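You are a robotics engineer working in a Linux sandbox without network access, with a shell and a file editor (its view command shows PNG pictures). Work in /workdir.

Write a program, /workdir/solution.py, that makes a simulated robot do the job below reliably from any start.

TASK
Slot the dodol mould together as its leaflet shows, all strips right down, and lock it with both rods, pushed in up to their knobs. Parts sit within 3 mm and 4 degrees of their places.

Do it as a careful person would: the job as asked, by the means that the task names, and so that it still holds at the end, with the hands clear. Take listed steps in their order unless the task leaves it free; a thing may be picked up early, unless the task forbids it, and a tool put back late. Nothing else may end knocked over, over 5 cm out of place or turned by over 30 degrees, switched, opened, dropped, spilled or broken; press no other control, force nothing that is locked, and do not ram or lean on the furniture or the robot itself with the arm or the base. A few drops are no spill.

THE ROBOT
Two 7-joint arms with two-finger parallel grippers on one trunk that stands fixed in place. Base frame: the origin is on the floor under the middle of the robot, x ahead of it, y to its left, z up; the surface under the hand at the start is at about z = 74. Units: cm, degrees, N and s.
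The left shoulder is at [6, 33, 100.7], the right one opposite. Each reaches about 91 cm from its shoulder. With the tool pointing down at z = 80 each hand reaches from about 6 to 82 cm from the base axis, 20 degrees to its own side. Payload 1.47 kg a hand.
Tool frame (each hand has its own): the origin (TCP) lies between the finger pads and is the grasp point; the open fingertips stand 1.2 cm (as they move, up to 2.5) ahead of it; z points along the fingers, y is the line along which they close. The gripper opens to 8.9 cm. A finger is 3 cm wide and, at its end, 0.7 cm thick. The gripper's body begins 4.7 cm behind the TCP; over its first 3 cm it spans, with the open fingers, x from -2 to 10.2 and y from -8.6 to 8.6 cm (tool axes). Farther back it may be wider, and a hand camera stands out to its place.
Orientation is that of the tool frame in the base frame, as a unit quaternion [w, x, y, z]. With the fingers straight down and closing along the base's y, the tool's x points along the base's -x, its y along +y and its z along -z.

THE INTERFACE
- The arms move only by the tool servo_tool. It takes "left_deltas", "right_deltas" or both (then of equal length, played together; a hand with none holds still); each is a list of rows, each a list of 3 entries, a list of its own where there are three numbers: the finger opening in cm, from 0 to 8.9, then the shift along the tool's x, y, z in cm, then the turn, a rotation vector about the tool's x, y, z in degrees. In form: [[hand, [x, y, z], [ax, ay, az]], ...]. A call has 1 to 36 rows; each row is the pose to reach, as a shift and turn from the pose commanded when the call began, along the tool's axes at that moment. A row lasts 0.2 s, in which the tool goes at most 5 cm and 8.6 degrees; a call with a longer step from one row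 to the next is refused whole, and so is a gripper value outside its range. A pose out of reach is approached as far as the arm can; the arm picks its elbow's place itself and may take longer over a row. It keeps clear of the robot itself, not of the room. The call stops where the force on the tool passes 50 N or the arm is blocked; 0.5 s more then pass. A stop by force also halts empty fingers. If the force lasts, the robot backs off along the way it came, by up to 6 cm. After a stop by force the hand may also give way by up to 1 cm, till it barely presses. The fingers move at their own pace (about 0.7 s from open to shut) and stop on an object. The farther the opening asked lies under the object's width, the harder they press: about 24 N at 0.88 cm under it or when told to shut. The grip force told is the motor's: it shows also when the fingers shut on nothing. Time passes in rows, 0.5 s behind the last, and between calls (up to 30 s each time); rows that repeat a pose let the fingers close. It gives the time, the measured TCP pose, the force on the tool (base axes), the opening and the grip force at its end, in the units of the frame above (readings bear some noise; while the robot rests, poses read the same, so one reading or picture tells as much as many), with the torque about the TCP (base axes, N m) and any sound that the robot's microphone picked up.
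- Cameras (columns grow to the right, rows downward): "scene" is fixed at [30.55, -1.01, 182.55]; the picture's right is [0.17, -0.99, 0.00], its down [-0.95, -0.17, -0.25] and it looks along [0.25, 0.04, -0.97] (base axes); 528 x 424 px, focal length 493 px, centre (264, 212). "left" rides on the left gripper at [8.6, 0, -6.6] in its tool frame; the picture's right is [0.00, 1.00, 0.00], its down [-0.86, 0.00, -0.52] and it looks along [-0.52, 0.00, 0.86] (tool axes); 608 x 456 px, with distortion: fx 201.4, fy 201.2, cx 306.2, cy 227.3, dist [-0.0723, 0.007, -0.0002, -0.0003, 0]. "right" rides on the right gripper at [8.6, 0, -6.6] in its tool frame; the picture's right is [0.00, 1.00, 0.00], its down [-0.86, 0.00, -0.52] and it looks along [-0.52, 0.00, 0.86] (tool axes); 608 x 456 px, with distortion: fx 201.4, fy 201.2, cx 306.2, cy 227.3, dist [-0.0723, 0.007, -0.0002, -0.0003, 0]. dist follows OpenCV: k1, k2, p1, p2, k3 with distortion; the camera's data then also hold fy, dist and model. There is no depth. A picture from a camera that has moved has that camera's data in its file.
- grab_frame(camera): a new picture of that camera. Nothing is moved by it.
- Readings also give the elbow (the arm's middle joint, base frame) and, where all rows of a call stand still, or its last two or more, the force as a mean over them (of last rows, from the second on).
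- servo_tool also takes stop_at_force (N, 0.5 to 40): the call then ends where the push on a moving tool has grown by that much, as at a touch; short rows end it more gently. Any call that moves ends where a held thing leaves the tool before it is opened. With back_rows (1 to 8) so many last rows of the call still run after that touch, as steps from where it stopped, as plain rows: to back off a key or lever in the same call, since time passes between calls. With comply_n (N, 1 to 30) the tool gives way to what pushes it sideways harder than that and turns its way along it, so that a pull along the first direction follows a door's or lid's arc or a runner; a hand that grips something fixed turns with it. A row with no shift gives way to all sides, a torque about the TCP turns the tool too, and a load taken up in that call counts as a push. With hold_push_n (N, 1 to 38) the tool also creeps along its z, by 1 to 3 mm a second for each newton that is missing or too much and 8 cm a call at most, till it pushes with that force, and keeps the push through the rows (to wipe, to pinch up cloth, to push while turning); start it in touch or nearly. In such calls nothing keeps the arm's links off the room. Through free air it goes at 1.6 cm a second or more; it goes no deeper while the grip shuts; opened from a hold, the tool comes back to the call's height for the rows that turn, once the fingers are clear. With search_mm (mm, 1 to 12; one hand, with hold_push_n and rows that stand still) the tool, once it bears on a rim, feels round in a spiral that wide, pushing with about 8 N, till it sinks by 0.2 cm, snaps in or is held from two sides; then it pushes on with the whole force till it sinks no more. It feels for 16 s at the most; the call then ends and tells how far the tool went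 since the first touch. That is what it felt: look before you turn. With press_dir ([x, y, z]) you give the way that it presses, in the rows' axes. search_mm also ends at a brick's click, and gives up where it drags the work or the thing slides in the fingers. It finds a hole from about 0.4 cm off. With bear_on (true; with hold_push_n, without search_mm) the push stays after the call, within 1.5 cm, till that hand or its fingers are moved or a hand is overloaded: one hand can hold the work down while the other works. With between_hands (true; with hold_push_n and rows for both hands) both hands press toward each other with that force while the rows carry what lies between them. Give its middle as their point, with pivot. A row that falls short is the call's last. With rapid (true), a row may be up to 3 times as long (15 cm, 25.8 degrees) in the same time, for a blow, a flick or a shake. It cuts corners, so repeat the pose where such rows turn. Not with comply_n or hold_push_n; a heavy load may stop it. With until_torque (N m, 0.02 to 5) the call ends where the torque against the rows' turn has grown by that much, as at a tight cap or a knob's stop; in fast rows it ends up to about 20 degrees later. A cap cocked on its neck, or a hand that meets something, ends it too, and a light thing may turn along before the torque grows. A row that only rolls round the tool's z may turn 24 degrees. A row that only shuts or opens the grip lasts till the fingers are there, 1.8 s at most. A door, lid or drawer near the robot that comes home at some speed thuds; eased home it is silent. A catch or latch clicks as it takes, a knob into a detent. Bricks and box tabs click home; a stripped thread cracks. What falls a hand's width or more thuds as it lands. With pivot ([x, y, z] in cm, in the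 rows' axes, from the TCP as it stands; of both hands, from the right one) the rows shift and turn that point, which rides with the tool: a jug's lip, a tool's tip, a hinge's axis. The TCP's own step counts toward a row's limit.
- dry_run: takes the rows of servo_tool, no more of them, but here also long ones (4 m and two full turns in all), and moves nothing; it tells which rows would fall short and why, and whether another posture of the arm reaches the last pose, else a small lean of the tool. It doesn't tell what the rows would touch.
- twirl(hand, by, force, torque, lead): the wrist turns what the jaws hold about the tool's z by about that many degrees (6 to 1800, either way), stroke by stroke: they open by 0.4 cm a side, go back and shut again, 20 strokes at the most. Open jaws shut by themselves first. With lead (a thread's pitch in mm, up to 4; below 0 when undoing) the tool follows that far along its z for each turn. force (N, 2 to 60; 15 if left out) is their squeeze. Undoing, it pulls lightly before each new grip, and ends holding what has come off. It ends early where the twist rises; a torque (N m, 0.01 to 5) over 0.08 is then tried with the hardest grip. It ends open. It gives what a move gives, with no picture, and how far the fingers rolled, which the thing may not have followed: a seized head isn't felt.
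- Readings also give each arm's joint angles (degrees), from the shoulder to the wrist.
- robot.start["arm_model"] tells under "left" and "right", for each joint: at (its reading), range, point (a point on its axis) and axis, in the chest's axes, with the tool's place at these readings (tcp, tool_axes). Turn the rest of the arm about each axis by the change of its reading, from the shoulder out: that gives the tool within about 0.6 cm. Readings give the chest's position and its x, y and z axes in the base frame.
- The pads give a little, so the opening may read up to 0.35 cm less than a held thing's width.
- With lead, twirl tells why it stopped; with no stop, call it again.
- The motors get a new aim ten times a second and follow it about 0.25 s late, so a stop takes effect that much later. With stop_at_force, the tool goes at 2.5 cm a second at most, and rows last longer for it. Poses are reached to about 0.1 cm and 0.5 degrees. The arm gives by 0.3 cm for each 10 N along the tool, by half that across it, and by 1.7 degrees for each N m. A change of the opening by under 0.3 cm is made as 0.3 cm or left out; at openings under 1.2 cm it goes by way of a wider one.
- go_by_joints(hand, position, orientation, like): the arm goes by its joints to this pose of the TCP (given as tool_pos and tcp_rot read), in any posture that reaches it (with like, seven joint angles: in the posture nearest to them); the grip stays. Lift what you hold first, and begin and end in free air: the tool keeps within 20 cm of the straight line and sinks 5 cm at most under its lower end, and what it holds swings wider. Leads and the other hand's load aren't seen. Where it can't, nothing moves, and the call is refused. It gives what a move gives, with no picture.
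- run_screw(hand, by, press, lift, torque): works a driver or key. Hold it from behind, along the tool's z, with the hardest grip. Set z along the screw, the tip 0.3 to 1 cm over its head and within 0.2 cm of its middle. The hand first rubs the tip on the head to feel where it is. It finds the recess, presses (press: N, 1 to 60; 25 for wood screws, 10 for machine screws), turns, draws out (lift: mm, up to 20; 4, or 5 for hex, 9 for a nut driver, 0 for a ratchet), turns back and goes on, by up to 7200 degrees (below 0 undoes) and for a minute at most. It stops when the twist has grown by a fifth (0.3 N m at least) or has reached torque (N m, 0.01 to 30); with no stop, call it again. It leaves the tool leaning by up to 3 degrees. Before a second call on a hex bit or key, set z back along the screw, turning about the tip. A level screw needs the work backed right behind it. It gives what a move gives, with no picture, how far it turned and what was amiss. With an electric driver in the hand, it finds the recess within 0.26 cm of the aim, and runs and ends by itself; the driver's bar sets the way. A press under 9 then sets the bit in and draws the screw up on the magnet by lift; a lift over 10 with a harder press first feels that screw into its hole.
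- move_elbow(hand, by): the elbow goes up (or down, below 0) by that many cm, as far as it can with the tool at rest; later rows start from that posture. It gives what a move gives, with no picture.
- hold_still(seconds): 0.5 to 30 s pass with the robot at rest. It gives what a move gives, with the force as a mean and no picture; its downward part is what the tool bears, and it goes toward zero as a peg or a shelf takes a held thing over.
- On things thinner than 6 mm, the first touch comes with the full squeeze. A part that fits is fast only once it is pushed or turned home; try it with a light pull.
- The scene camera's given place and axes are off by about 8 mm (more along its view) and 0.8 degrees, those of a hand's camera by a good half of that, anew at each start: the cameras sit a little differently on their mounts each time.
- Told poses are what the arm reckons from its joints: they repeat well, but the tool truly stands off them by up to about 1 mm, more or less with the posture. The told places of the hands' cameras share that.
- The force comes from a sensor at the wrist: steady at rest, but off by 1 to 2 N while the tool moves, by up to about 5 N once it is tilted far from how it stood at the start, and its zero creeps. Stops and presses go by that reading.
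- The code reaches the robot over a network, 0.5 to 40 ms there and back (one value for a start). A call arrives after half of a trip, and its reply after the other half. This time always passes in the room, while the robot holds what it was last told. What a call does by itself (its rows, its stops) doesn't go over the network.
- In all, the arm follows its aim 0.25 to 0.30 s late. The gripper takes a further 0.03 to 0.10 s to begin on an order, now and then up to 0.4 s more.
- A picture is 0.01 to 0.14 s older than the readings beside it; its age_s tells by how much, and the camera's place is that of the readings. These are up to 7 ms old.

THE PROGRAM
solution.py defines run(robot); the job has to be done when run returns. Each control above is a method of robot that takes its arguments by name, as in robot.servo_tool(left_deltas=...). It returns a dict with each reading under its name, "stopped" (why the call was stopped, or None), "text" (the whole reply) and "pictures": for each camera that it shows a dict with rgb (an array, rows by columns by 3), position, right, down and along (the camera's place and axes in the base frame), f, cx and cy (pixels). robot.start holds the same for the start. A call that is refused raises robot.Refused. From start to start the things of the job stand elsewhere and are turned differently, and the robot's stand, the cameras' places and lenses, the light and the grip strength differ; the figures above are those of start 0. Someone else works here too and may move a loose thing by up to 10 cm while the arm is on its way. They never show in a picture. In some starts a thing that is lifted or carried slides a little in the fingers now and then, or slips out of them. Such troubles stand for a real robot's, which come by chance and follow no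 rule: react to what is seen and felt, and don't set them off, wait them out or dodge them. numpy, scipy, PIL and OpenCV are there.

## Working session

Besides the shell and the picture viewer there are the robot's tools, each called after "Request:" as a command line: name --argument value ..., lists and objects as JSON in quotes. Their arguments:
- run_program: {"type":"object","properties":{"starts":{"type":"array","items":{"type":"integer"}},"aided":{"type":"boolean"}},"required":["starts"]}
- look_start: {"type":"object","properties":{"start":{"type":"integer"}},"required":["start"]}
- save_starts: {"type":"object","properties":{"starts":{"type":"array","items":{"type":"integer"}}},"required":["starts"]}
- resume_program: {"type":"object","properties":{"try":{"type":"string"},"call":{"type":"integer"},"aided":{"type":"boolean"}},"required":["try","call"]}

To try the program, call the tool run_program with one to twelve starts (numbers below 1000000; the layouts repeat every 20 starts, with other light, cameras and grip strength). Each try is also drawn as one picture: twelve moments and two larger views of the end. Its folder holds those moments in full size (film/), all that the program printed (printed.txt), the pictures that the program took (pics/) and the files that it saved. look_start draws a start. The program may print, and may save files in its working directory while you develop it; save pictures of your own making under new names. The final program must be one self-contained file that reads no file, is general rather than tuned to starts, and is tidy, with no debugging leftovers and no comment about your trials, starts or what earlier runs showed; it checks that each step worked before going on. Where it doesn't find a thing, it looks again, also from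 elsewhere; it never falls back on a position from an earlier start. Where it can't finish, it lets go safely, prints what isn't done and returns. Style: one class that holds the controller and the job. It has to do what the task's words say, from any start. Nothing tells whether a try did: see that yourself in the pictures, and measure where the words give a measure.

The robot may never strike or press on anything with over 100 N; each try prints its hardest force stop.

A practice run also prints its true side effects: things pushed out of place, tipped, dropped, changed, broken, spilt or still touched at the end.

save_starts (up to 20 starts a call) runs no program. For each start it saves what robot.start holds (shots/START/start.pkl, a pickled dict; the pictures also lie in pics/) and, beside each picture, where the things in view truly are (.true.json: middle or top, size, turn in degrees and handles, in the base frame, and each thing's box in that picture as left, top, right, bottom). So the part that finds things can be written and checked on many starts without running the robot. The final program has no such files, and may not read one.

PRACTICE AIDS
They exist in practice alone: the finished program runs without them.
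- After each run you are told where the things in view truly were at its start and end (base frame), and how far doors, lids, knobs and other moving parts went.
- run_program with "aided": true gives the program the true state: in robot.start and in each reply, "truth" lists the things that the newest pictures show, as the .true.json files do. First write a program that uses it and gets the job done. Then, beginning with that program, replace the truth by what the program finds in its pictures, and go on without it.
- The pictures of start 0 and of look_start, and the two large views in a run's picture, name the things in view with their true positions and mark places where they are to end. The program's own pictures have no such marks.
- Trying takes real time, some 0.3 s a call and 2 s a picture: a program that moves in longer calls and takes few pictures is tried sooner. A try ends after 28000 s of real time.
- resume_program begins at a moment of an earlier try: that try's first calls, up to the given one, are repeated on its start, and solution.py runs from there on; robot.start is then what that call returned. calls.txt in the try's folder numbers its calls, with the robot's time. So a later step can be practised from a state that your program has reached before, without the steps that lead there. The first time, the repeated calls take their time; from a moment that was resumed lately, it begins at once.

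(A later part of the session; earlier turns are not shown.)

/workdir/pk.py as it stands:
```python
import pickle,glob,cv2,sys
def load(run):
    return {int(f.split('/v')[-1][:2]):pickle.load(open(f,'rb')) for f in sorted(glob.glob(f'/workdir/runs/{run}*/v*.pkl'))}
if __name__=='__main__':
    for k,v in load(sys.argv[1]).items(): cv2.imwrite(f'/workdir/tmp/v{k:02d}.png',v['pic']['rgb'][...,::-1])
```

```bash
cd /workdir && cat body.py && cat geofit.py && cat show.py && cat rect.py && ls runs runs/006_start0 shots/0 shots/0/pics
```

```text
import pickle
def run(robot):
    last=robot.start; log=[]; st={'last':last}
    def tool(h):
        q=st['last'][h+'_tcp_rot'];T=shift(*st['last'][h+'_tool_pos']);T[:3,:3]=Rotation.from_quat(np.roll(q,-1)).as_matrix();return T
    def path(h,T):
        A=tool(h);h0,t0=split_heading(A);h1,t1=split_heading(T)
        az0=h0-wrist_roll(h,A); j=SIDE[h]*st['last'][h+'_joint angles'][6]
        h0=az0+j+wrap(h0-az0-j); k=h1-wrist_roll(h,T); k=az0+wrap(k-az0); h1=k+wrist_roll(h,T)
        n=int(np.ceil(max(np.linalg.norm(T[:3,3]-A[:3,3])/4.3,(abs(h1-h0)+np.linalg.norm(t1-t0))/7.8,1)))
        return [shift(*(A[:3,3]+(T[:3,3]-A[:3,3])*u))@turn(z=h0+(h1-h0)*u)@turn(*(t0+(t1-t0)*u))@turn(x=180) for u in np.arange(1,n+1)/n]
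    def go(**T):
        P={h:path(h,t) for h,t in T.items()};n=max(len(p) for p in P.values())
        P={h:p+[p[-1]]*(n+1-len(p)) for h,p in P.items()};A={h:tool(h) for h in P}
        for i in range(0,n+1,21):
            kw={h+'_deltas':[[8.9,list(v[:3]),list(v[3:])] for v in (untwist(inv(A[h])@x) for x in p[i:i+21])] for h,p in P.items()}
            st['last']=robot.servo_tool(**kw);A={h:p[i:i+21][-1] for h,p in P.items()}
        for h in T: print(h,np.round(T[h][:3,3],1),'spare',round(spare_reach(h,T[h]),1),'roll',round(wrist_roll(h,T[h])),'err',np.round(untwist(inv(T[h])@tool(h)),2),st['last'][h+'_joint angles'],st['last']['stopped'])
    def snap(h,tag):
        r=robot.grab_frame(camera=h);p=dict(r['pictures'][h]);p['rgb']=cv2.imencode('.png',p['rgb'])[1]
        log.append(dict(hand=h,tag=tag,pic=p,last={k:v for k,v in st['last'].items() if k not in('pictures','truth')},truth=r['truth'],keys=list(r.keys())))
    def vant(h,target,heading,lean,off,dist):
        T=pointing(heading,lean);ray=T[:3,:3]@[np.sin(np.radians(off)),0,np.cos(np.radians(off))]
        T[:3,3]=np.array(target)-dist*ray-T[:3,:3]@CAMERA_MOUNT
        while spare_reach(h,T)<2.5: T[:3,3]+=unit((SHOULDER[h]-T[:3,3])*[1,1,0])
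        return T
    go(**{h:shift(44,SIDE[h]*22,101)@pointing(0,22) for h in HANDS})
    for h in HANDS: snap(h,'first')
    B=np.array([t for v in log for t in v['truth'] if t['name']=='mould base'][0]['centre']);B[2]=77
    park={h:shift(36,B[1]+SIDE[h]*42,102)@pointing(0,10) for h in HANDS}
    for h in HANDS:
        go(**{OTHER[h]:park[OTHER[h]]})
        az=bearing(B-SHOULDER[h])
        for rel,lean,off,d in ((70,20,-12,22),(0,10,-10,22),(0,45,-8,24),(-70,20,-12,22)):
            go(**{h:vant(h,B,az+SIDE[h]*rel,lean,off,d)});snap(h,'cal')
    for dy,lean in ((20,30),(32,12),(43,30),(53,12)):
        go(**{h:vant(h,B+[-2,SIDE[h]*dy,0],0,lean,-18,25) for h in HANDS})
        for h in HANDS: snap(h,'survey')
    pickle.dump(log,open('log.pkl','wb'))
import numpy as np,cv2,sys
from scipy.spatial.transform import Rotation as Rot
from scipy.optimize import least_squares
from pk import load
np.set_printoptions(precision=3,suppress=True,linewidth=160)
def prism(profile,axis,lo,hi):
    # profile in (a,z); extruded along axis (0:x,1:y)
    def P(a,z,e): return [e,a,z] if axis==0 else [a,e,z]
    E=[]
    for i,(a,z) in enumerate(profile):
        b,w=profile[(i+1)%len(profile)]
        E+=[(P(a,z,lo),P(b,w,lo)),(P(a,z,hi),P(b,w,hi)),(P(a,z,lo),P(a,z,hi))]
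    return E
def box(lo,hi): return prism([(lo[0],lo[2]),(hi[0],lo[2]),(hi[0],hi[2]),(lo[0],hi[2])],1,lo[1],hi[1])
def circ(c,r):
    t=np.linspace(0,2*np.pi,17);p=np.array(c)+r*np.stack([np.cos(t),0*t,np.sin(t)],1)
    return [(p[i],p[i+1]) for i in range(16)]
def base(g):
    B=[([-g['px'],-g['py'],0],[g['px'],g['py'],g['pz']])];E=box(*B[0])
    for s in (-1,1):
        def yy(a,b): return sorted([s*a,s*b])
        y0,y1=yy(g['cy0'],g['by0'])
        xs=[-g['cx'],-g['s2']-g['w2']/2,-g['s2']+g['w2']/2,-g['s1']-g['w1']/2,-g['s1']+g['w1']/2,g['s1']-g['w1']/2,g['s1']+g['w1']/2,g['s2']-g['w2']/2,g['s2']+g['w2']/2,g['cx']]
        for i in range(5):
            a,b=xs[2*i],xs[2*i+1];c=g['ch'];h=g['cz']
            pr=[(a,g['pz']),(b,g['pz'])]+([(b,h-c),(b-c,h)] if i<4 else [(b,h)])+([(a+c,h),(a,h-c)] if i>0 else [(a,h)])
            E+=prism(pr,1,y0,y1);B.append(([a,y0,g['pz']],[b,y1,h-0.03]))
        y0,y1=yy(g['by0'],g['by1']);B.append(([-g['bx'],y0,g['pz']],[g['bx'],y1,g['cz']]));B.append(([-g['bx'],min(s*g['bc'],s*g['by1']),g['pz']],[g['bx'],max(s*g['bc'],s*g['by1']),g['bz']]));E+=prism([(s*g['by0'],g['pz']),(s*g['by1'],g['pz']),(s*g['by1'],g['bz']),(s*g['bc'],g['bz']),(s*g['by0'],g['cz'])],0,-g['bx'],g['bx'])
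        for t in (-1,1):
            y0,y1=yy(g['qy0'],g['qy1'] if s<0 else g['qy2'])
            B.append(([t*g['hx']-g['qw']/2,y0,g['bz']],[t*g['hx']+g['qw']/2,y1,g['qz']]));E+=box(*B[-1])
            E+=circ([t*g['hx'],s*g['qy0'],g['hz']],g['hr'])
            if s<0:E+=circ([t*g['hx'],s*g['qy1'],g['hz']],g['hr'])
    return E,B
def strip(L,T,notch,depth,ch,up):
    H=3.4;pr=[(-L/2,-H/2),(L/2,-H/2),(L/2,H/2)];B=[([-L/2,-T/2,-H/2],[L/2,T/2,H/2-depth])];x=L/2
    for c,w in sorted(notch,reverse=True):
        if ch: pr+=[(c+w/2+ch,H/2),(c+w/2,H/2-ch),(c+w/2,H/2-depth),(c-w/2,H/2-depth),(c-w/2,H/2-ch),(c-w/2-ch,H/2)]
        else: pr+=[(c+w/2,H/2),(c+w/2,H/2-depth),(c-w/2,H/2-depth),(c-w/2,H/2)]
        B.append(([c+w/2,-T/2,-H/2],[x,T/2,H/2]));x=c-w/2
    B.append(([-L/2,-T/2,-H/2],[x,T/2,H/2]));pr.append((-L/2,H/2))
    E=prism(pr,1,-T/2,T/2)
    if not up:
        E=np.array(E)*[1,1,-1];B=np.sort(np.array(B)*[1,1,-1],1)
    return E,B
def lng(g,T): return strip(g['LL'],T,[(-g['n2'],g['nw2']),(-g['n1'],g['nw1']),(0,g['nw1']),(g['n1'],g['nw1']),(g['n2'],g['nw2'])],g['nd'],g['nch'],1)
def sht(g,T): return strip(g['SL'],T,[(-g['m2'],g['mw2']),(-g['m1'],g['mw1']),(g['m1'],g['mw1']),(g['m2'],g['mw2'])],g['md'],0,0)
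G=dict(bc=11.9,px=9.5,py=14,pz=1.2,cy0=10.2,by0=11.6,by1=13.5,cx=9,bx=9,bz=3.5,cz=3.0,s1=2.25,s2=7,w1=.6,w2=1.1,ch=.15,qy0=11.6,qy1=13.5,qy2=13.7,hx=7,qw=2.2,qz=6.9,hz=5.3,hr=.5,
 LL=23.1,n1=4.5,n2=9.25,nw1=.6,nw2=1.1,nd=1.75,nch=.15,SL=17.4,m1=2.25,m2=7,mw1=.6,mw2=1.1,md=1.75,Tw=1.,Td=.5)
def shapes(g): return dict(base=base(g),lw=lng(g,g['Tw']),ld=lng(g,g['Td']),sw=sht(g,g['Tw']),sd=sht(g,g['Td']))
NM={'mould base':'base','long mould wall':'lw','long divider':'ld','short mould wall':'sw','short divider':'sd'}
def campose(pic,d):
    R=np.stack([pic['right'],pic['down'],pic['along']],1)
    return pic['position']+R@d[:3],R@Rot.from_rotvec(d[3:]).as_matrix()
def proj(pic,c,R,X):
    Q=(X-c)@R;z=np.maximum(Q[:,2],1e-3);x=Q[:,0]/z;y=Q[:,1]/z;r=x*x+y*y;d=pic['dist'];k=1+d[0]*r+d[1]*r*r
    return np.stack([(x*k+2*d[2]*x*y+d[3]*(r+2*x*x))*pic['f']+pic['cx'],(y*k+d[2]*(r+2*y*y)+2*d[3]*x*y)*pic['fy']+pic['cy']],1),(Q[:,2]>1)&(r<4.5)
def blocked(c,X,B):
    B=np.array(B,float);lo=B[:,0]+.03;hi=B[:,1]-.03;d=c-X;d[np.abs(d)<1e-9]=1e-9
    t0=(lo[None]-X[:,None])/d[:,None];t1=(hi[None]-X[:,None])/d[:,None]
    a=np.minimum(t0,t1).max(2);b=np.maximum(t0,t1).min(2)
    return ((a<b)&(b>0)&(a<1)).any(1)
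def main(run,ids,free_rounds,GG,show):
    V=load(run);g=dict(GG)
    T={}
    for v in V.values():
        for t in v['truth']:
            if t['name'] in NM:T[tuple(t['centre'])]=t
    objs=[]
    for t in T.values():
        k=NM[t['name']];p=np.array(t['centre']);yaw=t['yaw']
        if k=='base':p[2]=74;yaw+=90
        objs.append([k,np.r_[p,0,0,np.radians(yaw)]])
    cal={'left':np.zeros(6),'right':np.zeros(6)}
    views=[(i,V[i]['pic'],'left' if np.linalg.norm(V[i]['pic']['position']-V[i]['last']['left_tool_pos'])<11.5 else 'right') for i in ids]
    IM={i:cv2.GaussianBlur(p['rgb'].astype('f4'),(0,0),.6) for i,p,h in views}
    fm={}
    for h in cal:
        st=np.array([IM[i].max(2) for i,p,hh in views if hh==h]);m=(np.percentile(st,60,axis=0)<60).astype('u1');m[:240]=0;m[375:]=1
        fm[h]=cv2.dilate(m,np.ones((13,13)))
    S0=shapes(g);idx={}
    for k,(E,B) in S0.items():
        E=np.array(E,float);L=np.linalg.norm(E[:,1]-E[:,0],axis=1);e=[];u=[]
        for j,l in enumerate(L):
            if l<.25 and not(k=='base' and abs(l-.195)<.02):continue
            n=max(1,int(l/.4)) if l<5 else int(l/.8);e+=[j]*n;u+=list((np.arange(n)+1)/(n+1))
        idx[k]=(np.array(e),np.array(u))
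    def pts(S):
        o={}
        for k,(E,B) in S.items():
            E=np.array(E,float);e,u=idx[k];d=E[e,1]-E[e,0];o[k]=(E[e,0]+d*u[:,None],d/np.linalg.norm(d,axis=1)[:,None])
        return o
    dv={i:np.zeros(6) for i,_,_ in views}
    for rad,free,pv in free_rounds:
        S=shapes(g);PT=pts(S);M=[]
        for i,pic,h in views:
            c,R=campose(pic,cal[h]+dv[i])
            for oi,(k,q) in enumerate(objs):
                Ro=Rot.from_rotvec(q[3:]).as_matrix();X=PT[k][0]@Ro.T+q[:3];u,ok=proj(pic,c,R,X)
                ok&=(u[:,0]>8)&(u[:,0]<600)&(u[:,1]>8)&(u[:,1]<448)&(np.linalg.norm(X-c,axis=1)<28)
                if k!='base':ok&=X[:,2]>76.3
                j=np.where(ok)[0];j=j[fm[h][u[j,1].astype(int),u[j,0].astype(int)]==0]
                for k2,q2 in objs:
                    R2=Rot.from_rotvec(q2[3:]).as_matrix()
                    if len(j):j=j[~blocked((c-q2[:3])@R2,(X[j]-q2[:3])@R2,S[k2][1])]
                if len(j)<5:continue
                u=u[j];t=proj(pic,c,R,X[j]+.01*PT[k][1][j]@Ro.T)[0]-u;t/=np.linalg.norm(t,axis=1)[:,None];n=t[:,::-1]*[1,-1]
                s=np.arange(-rad-1,rad+1.1,.5);pr=0
                for a in(-1,0,1):
                    w=(u+a*t)[:,None]+s[None,:,None]*n[:,None];pr=pr+cv2.remap(IM[i],w[...,0].astype('f4'),w[...,1].astype('f4'),cv2.INTER_CUBIC)/3
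                gr=np.linalg.norm(pr[:,2:]-pr[:,:-2],axis=2);s=s[1:-1]
                pk=(gr[:,1:-1]>=gr[:,2:])&(gr[:,1:-1]>gr[:,:-2]);sc=pk*np.sqrt(gr[:,1:-1])*np.exp(-.5*(s[1:-1]/(rad*.6))**2);b=sc.argmax(1)+1;r=np.arange(len(j))
                den=gr[r,b-1]-2*gr[r,b]+gr[r,b+1];off=s[b]+.25*(gr[r,b-1]-gr[r,b+1])/np.minimum(den,-1e-6)
                ok=(sc.max(1)>0)&(gr[r,b]>5);w=np.sqrt(np.minimum(gr[r,b]/20,1))
                M.append((i,pic,h,oi,j[ok],(u+off[:,None]*n)[ok],n[ok],w[ok]))
        names=list(free)
        x0=np.r_[cal['left'],cal['right'],np.concatenate([q for k,q in objs]),[g[n] for n in names],np.concatenate([dv[i] for i,_,_ in views])]
        no=len(objs)*6;vi={v[0]:n for n,v in enumerate(views)};o2=12+no+len(names)
        def res1(m,x,PT):
            i,pic,h,oi,j,mm,n,w=m
            c,R=campose(pic,(x[:6] if h=='left' else x[6:12])+x[o2+6*vi[i]:o2+6*vi[i]+6]);q=x[12+oi*6:18+oi*6]
            return ((proj(pic,c,R,PT[objs[oi][0]][0][j]@Rot.from_rotvec(q[3:]).as_matrix().T+q[:3])[0]-mm)*n).sum(1)
        pri=np.r_[np.tile([.5]*3+[.012]*3,2),np.tile([.3,.3,.1,.003,.003,.03],len(objs)),[.3]*len(names),np.tile([.03*pv]*3+[.001*pv]*3,len(views))]
        x=x0.copy();xp=x0.copy();xp[:12]=0;xp[o2:]=0
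        for it in range(3):
            gg=dict(g,**dict(zip(names,x[12+no:o2])));PT=pts(shapes(gg));PD=[pts(shapes(dict(gg,**{n:gg[n]+1e-4}))) for n in names]
            H=np.diag(1/pri**2)*4;bb=H@(x-xp);allr=[]
            for m in M:
                r=res1(m,x,PT);allr.append(r);cols=list(range(0,6) if m[2]=='left' else range(6,12))+list(range(12+m[3]*6,18+m[3]*6));J=[]
                for cI in cols:
                    y=x.copy();y[cI]+=1e-5;J.append((res1(m,y,PT)-r)/1e-5)
                J+=J[:6];cols+=list(range(o2+6*vi[m[0]],o2+6*vi[m[0]]+6))
                for a,P2 in enumerate(PD):J.append((res1(m,x,P2)-r)/1e-4);cols.append(12+no+a)
                J=np.array(J).T;w=m[7]**2/(1+(r/(rad*.25))**2)**2
                H[np.ix_(cols,cols)]+=J.T@(J*w[:,None]);bb[cols]+=J.T@(w*r)
            x-=np.linalg.solve(H,bb)
        cal['left'],cal['right']=x[:6],x[6:12]
        for a,o in enumerate(objs):o[1]=x[12+6*a:18+6*a]
        g.update(zip(names,x[12+no:o2]))
        for i in vi:dv[i]=x[o2+6*vi[i]:o2+6*vi[i]+6]
        r=np.concatenate(allr);print(rad,len(r),np.median(np.abs(r)).round(3),cal['left']*([1]*3+[57.3]*3),cal['right']*([1]*3+[57.3]*3))
    print({k:round(float(v),3) for k,v in g.items()})
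    for k,q in objs:print(k,q*([1]*3+[57.3]*3))
    print('view dev rms',np.array(list(dv.values())).std(0)*([1]*3+[57.3]*3))
    S=shapes(g);PT=pts(S)
    for i,pic,h in views:
        if i in show:
            im=cv2.resize(pic['rgb'][...,::-1],None,fx=3,fy=3,interpolation=cv2.INTER_CUBIC);im=(255*(im/255.)**.7).astype('u1');c,R=campose(pic,cal[h]+dv[i])
            for m in M:
                if m[0]==i:
                    q=objs[m[3]][1]
                    for u in proj(pic,c,R,PT[objs[m[3]][0]][0][m[4]]@Rot.from_rotvec(q[3:]).as_matrix().T+q[:3])[0]:cv2.circle(im,tuple(int(a) for a in (u*3+1)*8),10,(0,255,0),-1,cv2.LINE_AA,3)
            cv2.imwrite(f'tmp/f{i}.png',im)
    return g
if __name__=='__main__':
    ids=list(range(1,22))+list(range(27,39))
    F=[k for k in G if k not in('LL','SL')]
    main('004',ids,[(12,[],.01),(10,[],.01),(8,[],.01),(8,F,.01),(6,F,.01),(6,F,.01),(5,F,.3),(4,F,1),(3,F,1),(3,F,1),(2,F,1),(2,F,1)],G,[7,10,11,15,32,38])
import sys,cv2,numpy as np
# show.py out cols scale x0,y0,x1,y1 files...
out,cols,sc,crop=sys.argv[1],int(sys.argv[2]),float(sys.argv[3]),sys.argv[4]
ims=[]
for f in sys.argv[5:]:
    im=cv2.imread(f)
    if crop!='-':
        x0,y0,x1,y1=map(int,crop.split(',')); im=im[y0:y1,x0:x1]
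    im=cv2.resize(im,None,fx=sc,fy=sc,interpolation=cv2.INTER_CUBIC if sc>1 else cv2.INTER_AREA)
    cv2.putText(im,f.split('/')[-1][:-4],(3,14),0,0.5,(0,255,0),1)
    ims.append(im)
H=max(i.shape[0] for i in ims);W=max(i.shape[1] for i in ims)
ims=[cv2.copyMakeBorder(i,0,H-i.shape[0],0,W-i.shape[1],0) for i in ims]
while len(ims)%cols: ims.append(ims[0]*0)
cv2.imwrite(out,np.vstack([np.hstack(ims[i:i+cols]) for i in range(0,len(ims),cols)]))
import numpy as np,cv2
from pk import load
def proj(p,P):
    Q=P-p['position']; z=Q@p['along']
    x=Q@p['right']/z;y=Q@p['down']/z;r=x*x+y*y;k=1+p['dist'][0]*r+p['dist'][1]*r*r
    return x*k*p['f']+p['cx'],y*k*p['fy']+p['cy']
def rect(p,O,ea,eb,ar,br,s=40):
    a=np.arange(ar[0]*s,ar[1]*s)/s;b=np.arange(br[1]*s,br[0]*s,-1)/s
    A,B=np.meshgrid(a,b);P=np.array(O)+A[...,None]*ea+B[...,None]*eb
    x,y=proj(p,P)
    o=cv2.remap(p['rgb'][...,::-1].copy(),x.astype('f4'),y.astype('f4'),cv2.INTER_CUBIC)
    o=(255*(o/255.)**0.7).astype('u1')
    for k in range(int(np.ceil(ar[0])),int(ar[1])+1):
        X=int((k-ar[0])*s); o[:8,X:X+1]=(0,255,0); o[::8,X:X+1]=(0,255,0); cv2.putText(o,str(k),(X+2,18),0,0.4,(0,255,0),1)
    for k in range(int(np.ceil(br[0])),int(br[1])+1):
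        Y=int((br[1]-k)*s); o[Y:Y+1,::8]=(0,255,0); cv2.putText(o,str(k),(2,Y-2),0,0.4,(0,255,255),1)
    return o
runs:
002_start5
003_start5
004_start7
005_start7
006_start0
006_start11
006_start13
006_start17

runs/006_start0:
calls.txt
film
film.png
log.pkl
pics
printed.txt
solution.py

shots/0:
pics
start.pkl

shots/0/pics:
000_left.json
000_left.png
000_left.true.json
000_right.json
000_right.png
000_right.true.json
000_scene.json
000_scene.png
000_scene.true.json
```

View /workdir/start0/pics/000_scene.png

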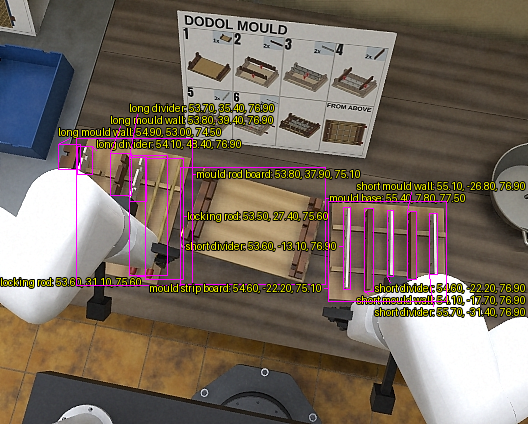

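```bash
cd /workdir && ls runs/006_start0/pics | head -40; cat runs/006_start0/printed.txt | cut -c1-220; python3 show.py tmp/m.png 3 0.8 - $(ls runs/006_start0/pics/*.png | sed -n '4,12p'); python3 show.py tmp/m2.png 3 0.8 - $(ls runs/006_start0/pics/*.png | sed -n '13,21p'); cat shots/0/pics/000_scene.true.json | head -60
```

```text
000_left.json
000_left.png
000_right.json
000_right.png
000_scene.json
000_scene.png
004_left.json
004_left.png
005_right.json
005_right.png
008_left.json
008_left.png
011_left.json
011_left.png
013_left.json
013_left.png
016_left.json
016_left.png
020_right.json
020_right.png
022_right.json
022_right.png
025_right.json
025_right.png
027_right.json
027_right.png
030_left.json
030_left.png
031_right.json
031_right.png
033_left.json
033_left.png
034_right.json
034_right.png
036_left.json
036_left.png
037_right.json
037_right.png
040_left.json
040_left.png
left [ 44.  22. 101.] spare 33.6 roll 21 err [-0.01  0.04  0.02  0.02  0.01 -0.11] [-0.9, -32.9, 18.2, 145.8, 5.3, 44.6, 13.3] None
right [ 44. -22. 101.] spare 33.6 roll -21 err [-0.01  0.01  0.04 -0.09  0.15 -0.13] [11.0, -31.5, 7.4, 146.0, -4.2, 44.4, 20.5] None
right [ 36.  -34.2 102. ] spare 34.5 roll 3 err [-0.08  0.   -0.11  0.2   0.1   0.36] [6.8, -45.4, -7.3, 147.8, -5.6, 67.3, 3.3] None
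left [48.9  1.7 89.6] spare 18.8 roll 88 err [ 0.01 -0.01  0.02  0.11 -0.05 -0.24] [-4.2, 24.1, 53.9, 109.8, -44.8, 64.0, 113.8] None
left [48.9 11.1 91. ] spare 26.2 roll 0 err [ 0.07 -0.08 -0.04  0.23  0.33  0.17] [-63.2, 13.0, 92.0, 129.7, -20.2, 42.0, 14.5] None
left [41.3 15.  85.4] spare 47.8 roll 0 err [-0.01  0.05 -0.12 -0.28 -0.32 -0.  ] [-90.4, 41.6, 100.9, 160.4, -129.8, 26.2, 94.8] None
left [56.5 16.6 89.6] spare 18.8 roll -88 err [-0.06 -0.04  0.05 -0.12 -0.08  0.2 ] [6.1, 46.7, 3.6, 63.3, -161.7, -70.5, 85.1] None
left [ 36.   49.8 102. ] spare 31.2 roll -33 err [-0.26  0.05 -0.03 -0.22 -0.02 -0.13] [-8.1, -4.7, -24.2, 111.8, -176.1, -64.2, 146.4] None
right [47.7 12.3 89.6] spare 10.8 roll -86 err [ 0.29  0.01  0.09 -0.13 -0.04  0.4 ] [28.6, 34.9, 33.1, 87.5, -41.8, 67.7, 105.9] None
right [49.8  3.1 91. ] spare 18.0 roll 0 err [ 0.1  -0.06 -0.01 -0.05  0.34 -0.12] [-9.9, 24.5, 55.1, 109.6, -27.6, 48.2, 18.4] None
right [43.2 -2.3 85.4] spare 39.3 roll 0 err [-0.11  0.05 -0.05  0.06 -0.13 -0.16] [53.4, 8.8, -15.4, 157.4, -5.2, -30.9, 5.0] None
right [58.4 -0.6 89.6] spare 10.8 roll 86 err [ 0.01  0.02 -0.01  0.35 -0.    0.52] [-23.7, 58.2, 73.6, 87.7, -38.9, 66.6, -59.2] None
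left [44.1 27.8 91.4] spare 43.6 roll 11 err [-0.14  0.03 -0.06 -0.22 -0.09 -0.06] [-39.4, -13.9, 42.8, 136.0, -163.3, -25.2, 171.8] None
right [ 44.1 -12.2  91.4] spare 37.3 roll -39 err [ 0.02  0.12  0.12  0.25  0.49 -0.05] [-105.5, 19.8, 137.5, 148.8, -60.7, 32.5, 79.6] None
left [49.  39.8 93.6] spare 30.2 roll -10 err [ 0.02 -0.02  0.02  0.11 -0.29  0.01] [-133.8, -33.6, 100.2, 107.3, -135.2, -61.9, 131.0] None
right [ 49.  -24.2  93.6] spare 29.9 roll -13 err [-0.03 -0.07  0.04  0.09 -0.18  0.24] [-99.6, 26.2, 116.4, 136.0, -35.8, 49.9, 39.2] None
left [44.1 50.8 91.4] spare 38.9 roll -35 err [ 0.08 -0.01 -0.04  0.19  0.27  0.17] [-143.0, -5.6, 97.7, 129.8, -132.0, -36.1, 99.3] None
right [ 44.1 -35.2  91.4] spare 44.0 roll 5 err [ 0.06  0.05 -0.09  0.01  0.13 -0.47] [-133.8, 47.4, 122.8, 160.3, -69.1, 34.8, 43.0] None
left [49.  60.8 93.6] spare 22.4 roll -36 err [ 0.04 -0.01  0.16 -0.1  -0.07 -0.13] [-175.4, -58.1, 96.8, 84.9, -110.7, -84.5, 101.8] None
right [ 49.  -45.2  93.6] spare 29.0 roll 18 err [ 0.   -0.01 -0.02  0.23 -0.07  0.02] [-115.5, 41.2, 107.0, 133.0, -46.4, 56.6, 17.3] None
{"time_s": 0.0, "things": [{"name": "mould base", "centre": [55.4, 7.8, 77.5], "size": [28.0, 19.0, 6.9], "yaw": -96.0, "tilt": 0, "foot_top_z": [74.0, 80.9], "box": [180, 167, 325, 284]}, {"name": "long divider", "centre": [54.1, 48.4, 76.9], "size": [23.1, 0.5, 3.4], "yaw": -2.0, "tilt": 0, "foot_top_z": [75.2, 78.6], "box": [77, 146, 92, 174]}, {"name": "long mould wall", "centre": [54.9, 53.0, 74.5], "size": [23.1, 1.0, 3.4], "yaw": 1.0, "tilt": 90, "foot_top_z": [74.0, 75.0], "box": [58, 144, 80, 169]}, {"name": "long mould wall", "centre": [53.8, 39.4, 76.9], "size": [23.1, 1.0, 3.4], "yaw": -2.0, "tilt": 0, "foot_top_z": [75.2, 78.6], "box": [110, 153, 131, 195]}, {"name":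 "long divider", "centre": [53.7, 35.4, 76.9], "size": [23.1, 0.5, 3.4], "yaw": -2.0, "tilt": 0, "foot_top_z": [75.2, 78.6], "box": [129, 157, 146, 201]}, {"name": "short divider", "centre": [53.6, -13.1, 76.9], "size": [17.4, 0.5, 3.4], "yaw": 6.0, "tilt": 0, "foot_top_z": [75.2, 78.6], "box": [343, 207, 350, 289]}, {"name": "short mould wall", "centre": [54.1, -17.7, 76.9], "size": [17.4, 1.0, 3.4], "yaw": 6.0, "tilt": 0, "foot_top_z": [75.2, 78.6], "box": [364, 208, 373, 291]}, {"name": "short divider", "centre": [54.6, -22.2, 76.9], "size": [17.4, 0.5, 3.4], "yaw": 6.0, "tilt": 0, "foot_top_z": [75.2, 78.6], "box": [387, 210, 393, 276]}, {"name": "short mould wall", "centre": [55.1, -26.8, 76.9], "size": [17.4, 1.0, 3.4], "yaw": 6.0, "tilt": 0, "foot_top_z": [75.2, 78.6], "box": [407, 211, 416, 279]}, {"name": "short divider", "centre": [55.7, -31.4, 76.9], "size": [17.4, 0.5, 3.4], "yaw": 6.0, "tilt": 0, "foot_top_z": [75.2, 78.6], "box": [429, 213, 437, 274]}, {"name": "locking rod", "centre": [53.6, 31.1, 75.6], "size": [28.1, 1.5, 1.5], "yaw": 178.0, "tilt": 0, "foot_top_z": [74.8, 76.3], "box": [129, 155, 167, 275]}, {"name": "locking rod", "centre": [53.5, 27.4, 75.6], "size": [28.1, 1.5, 1.5], "yaw": 178.0, "tilt": 0, "foot_top_z": [74.8, 76.3], "box": [145, 158, 183, 279]}, {"name": "mould rod board", "centre": [53.8, 37.9, 75.1], "size": [25.0, 30.0, 2.2], "yaw": -92.0, "tilt": 0, "foot_top_z": [74.0, 76.2], "box": [76, 138, 192, 285]}, {"name": "mould strip board", "centre": [54.6, -22.2, 75.1], "size": [25.0, 22.0, 2.2], "yaw": -84.0, "tilt": 0, "foot_top_z": [74.0, 76.2], "box": [328, 201, 446, 301]}]}
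```

View /workdir/tmp/m.png

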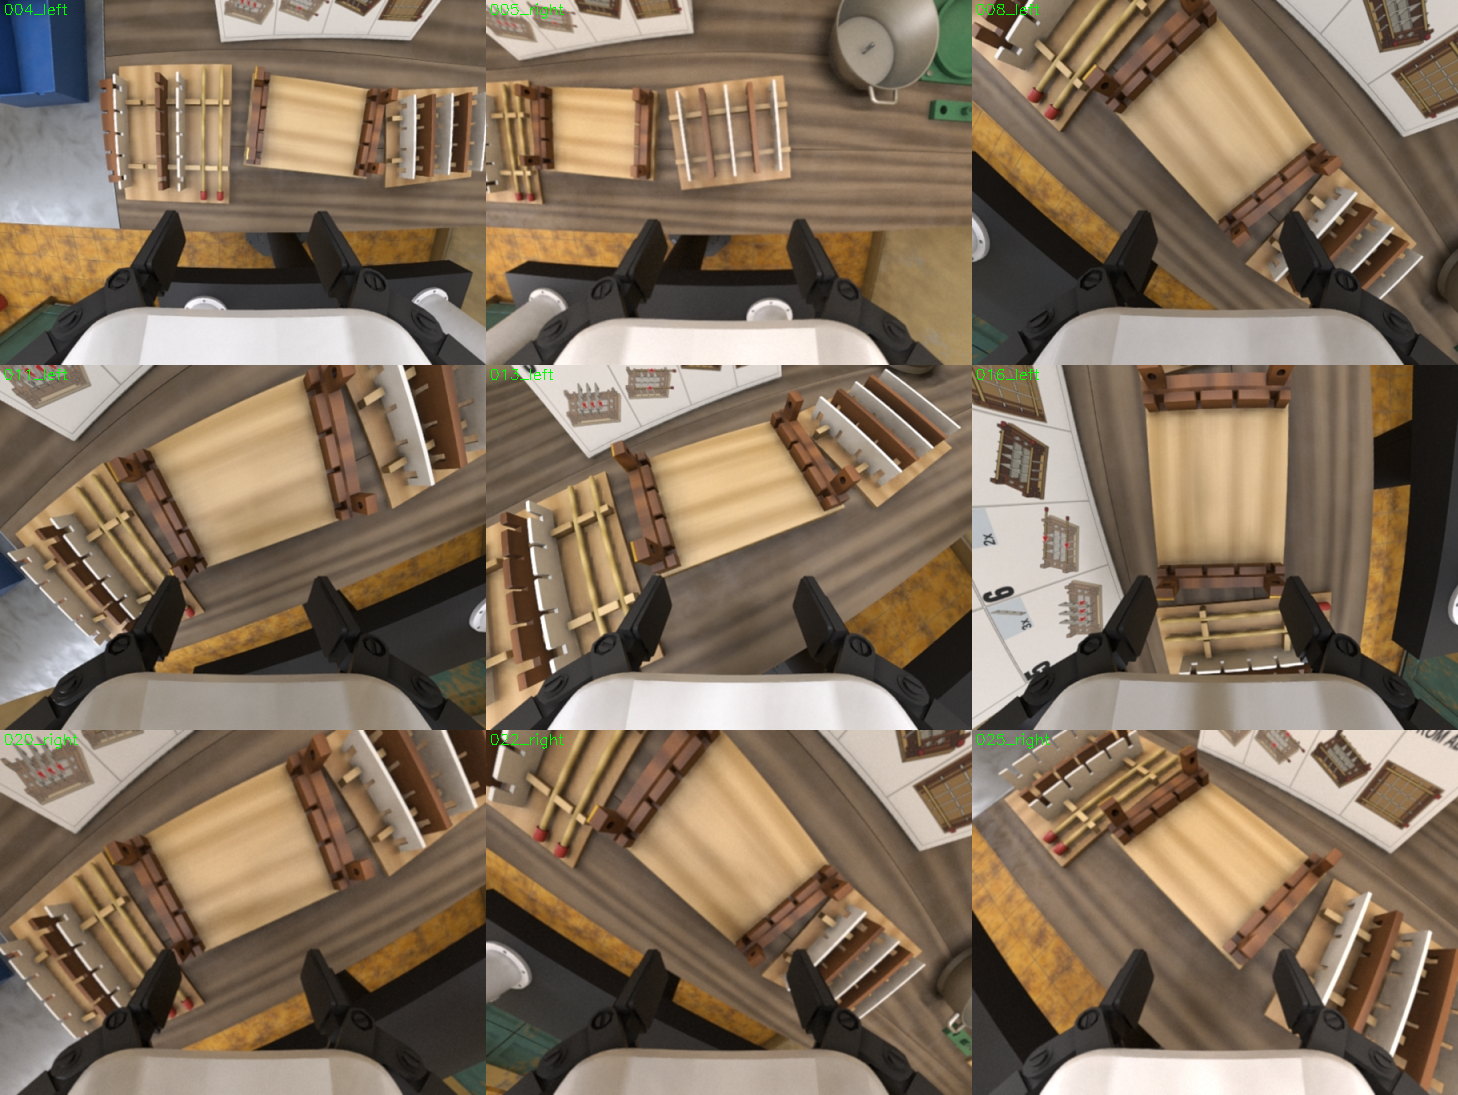

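View /workdir/tmp/m2.png

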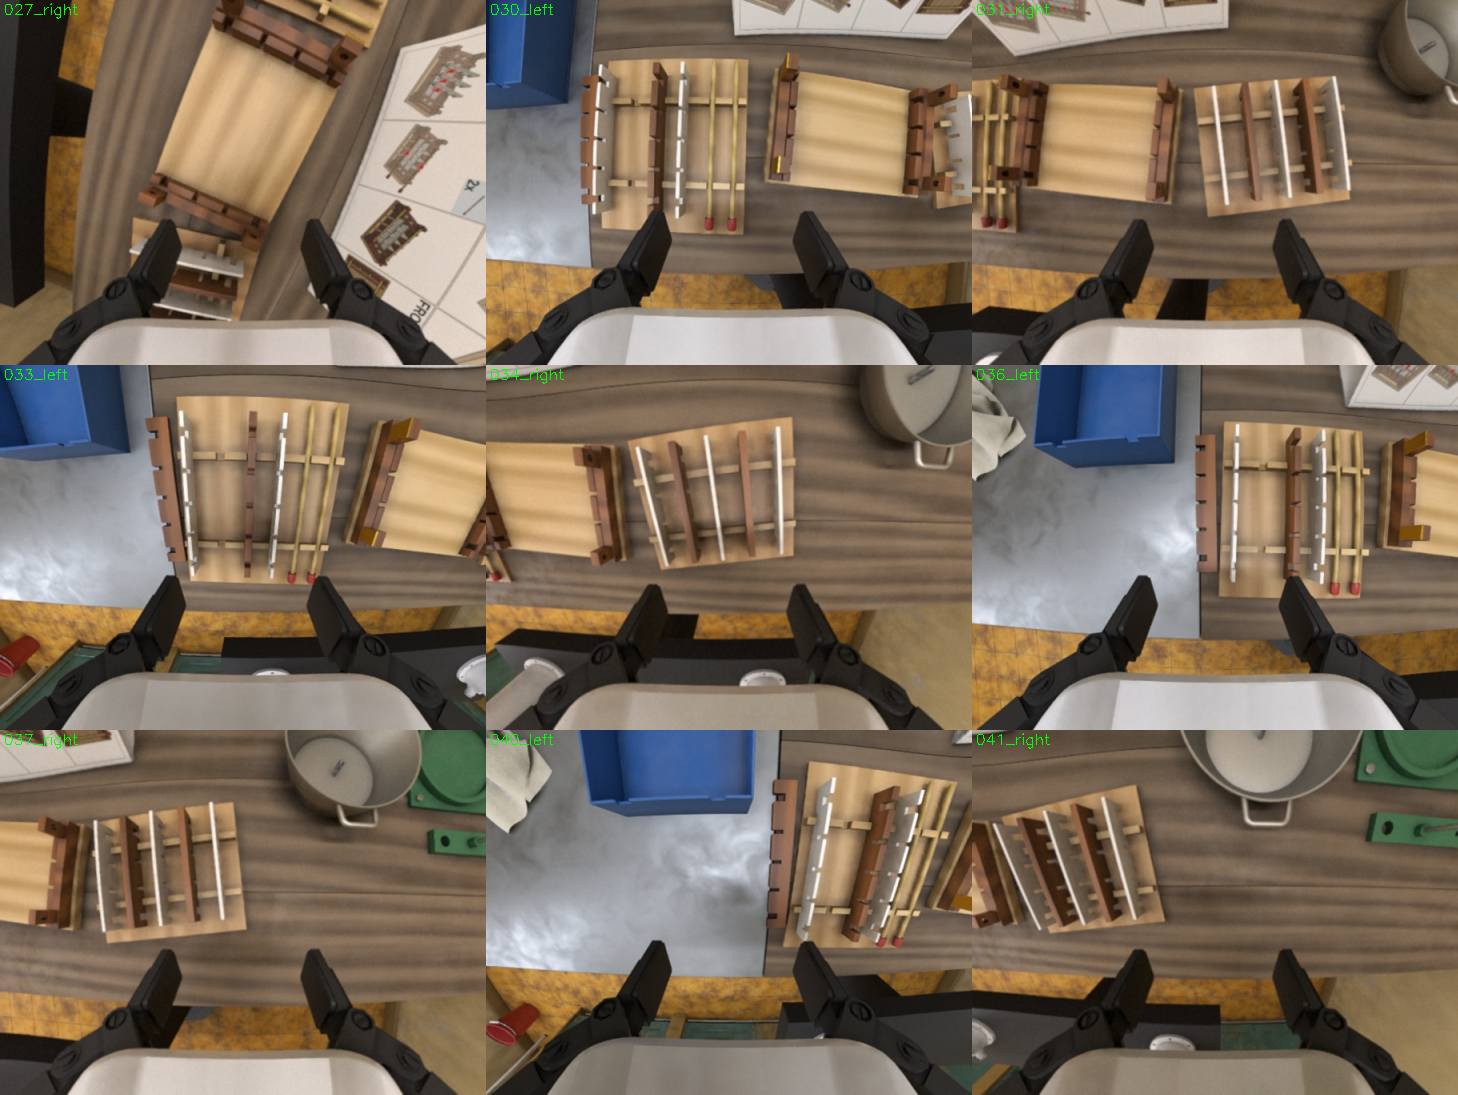

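```bash
cd /workdir && python3 - <<'E'
import cv2,numpy as np,pickle
ims=[cv2.resize(cv2.imread(f'shots/{i}/pics/000_scene.png'),None,fx=.6,fy=.6,interpolation=cv2.INTER_AREA) for i in range(20)]
ims=[cv2.resize(i,(317,254)) for i in ims]
cv2.imwrite('tmp/m.png',np.vstack([np.hstack(ims[i:i+5]) for i in range(0,20,5)]))
s=pickle.load(open('shots/0/start.pkl','rb'))
print({k:(v if k!='rgb' else 0) for k,v in s['pictures']['left'].items()})
for j in s['arm_model']['left']['joints'] if 'joints' in s['arm_model']['left'] else [s['arm_model']['left']]: print(j)
import json
for i in range(20):
    t=[t for t in json.load(open(f'shots/{i}/pics/000_scene.true.json'))['things'] if t['name']=='mould base']
    print(i,[(x['centre'],x['yaw']) for x in t],end='; ')
E
```

```text
{'position': array([ 31.77,  22.54, 113.86]), 'right': array([-0.0026,  1.    , -0.002 ]), 'down': array([0.8564, 0.0033, 0.5163]), 'along': array([ 5.163e-01, -4.000e-04, -8.564e-01]), 'f': 201.4, 'cx': 306.2, 'cy': 227.3, 'fy': 201.2, 'dist': array([-0.0723,  0.007 , -0.0002, -0.0003,  0.    ]), 'model': 'radial', 'age_s': 0.082, 'rgb': 0}
{'at': [36.46, -24.3, -15.69, 122.16, -6.26, 81.43, -156.86], 'range': [[-175.0, 175.0], [-116.0, 118.0], [-175.0, 175.0], [-3.0, 181.0], [-175.0, 175.0], [-95.0, 178.0], [-175.0, 175.0]], 'point': [[6.0, 33.0, 0.0], [6.0, 33.0, 0.0], [-3.7, 40.16, 26.7], [0.85, 38.57, 28.78], [33.41, 25.65, 31.27], [33.41, 25.65, 31.27], [40.39, 22.65, 21.56]], 'axis': [[0.0, 0.0, -1.0], [0.5943, 0.8043, 0.0], [0.3309, -0.2445, -0.9114], [0.3738, 0.9208, -0.1113], [-0.9097, 0.3874, 0.1497], [0.3913, 0.9203, -0.0036], [0.0021, 0.003, 1.0]], 'slides': [False, False, False, False, False, False, False], 'tcp': [40.35, 22.6, 6.59], 'tool_axes': [[-1.0, -0.0019, 0.0021], [-0.0019, 1.0, -0.003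], [-0.0021, -0.003, -1.0]]}
0 [([55.4, 7.8, 77.5], -96.0)]; 1 [([66.9, 2.2, 77.5], -88.0)]; 2 [([59.3, 3.0, 77.5], -93.0)]; 3 [([56.8, -7.3, 77.5], -96.0)]; 4 [([65.2, -1.4, 77.5], -89.0)]; 5 [([60.4, 13.4, 77.5], -84.0)]; 6 [([61.9, 2.8, 77.5], -90.0)]; 7 [([52.3, 7.7, 77.5], -86.0)]; 8 [([68.5, -1.9, 77.5], -86.0)]; 9 [([57.7, 7.6, 77.5], -94.0)]; 10 [([67.2, 3.2, 77.5], -86.0)]; 11 [([49.2, 8.8, 77.5], -86.0)]; 12 [([56.2, 12.9, 77.5], -82.0)]; 13 [([70.4, -2.0, 77.5], -84.0)]; 14 [([64.6, 7.2, 77.5], -86.0)]; 15 [([56.9, -1.8, 77.5], -97.0)]; 16 [([59.1, 3.4, 77.5], -87.0)]; 17 [([68.7, 8.1, 77.5], -85.0)]; 18 [([58.8, 7.7, 77.5], -88.0)]; 19 [([59.8, 12.8, 77.5], -87.0)]; 
```

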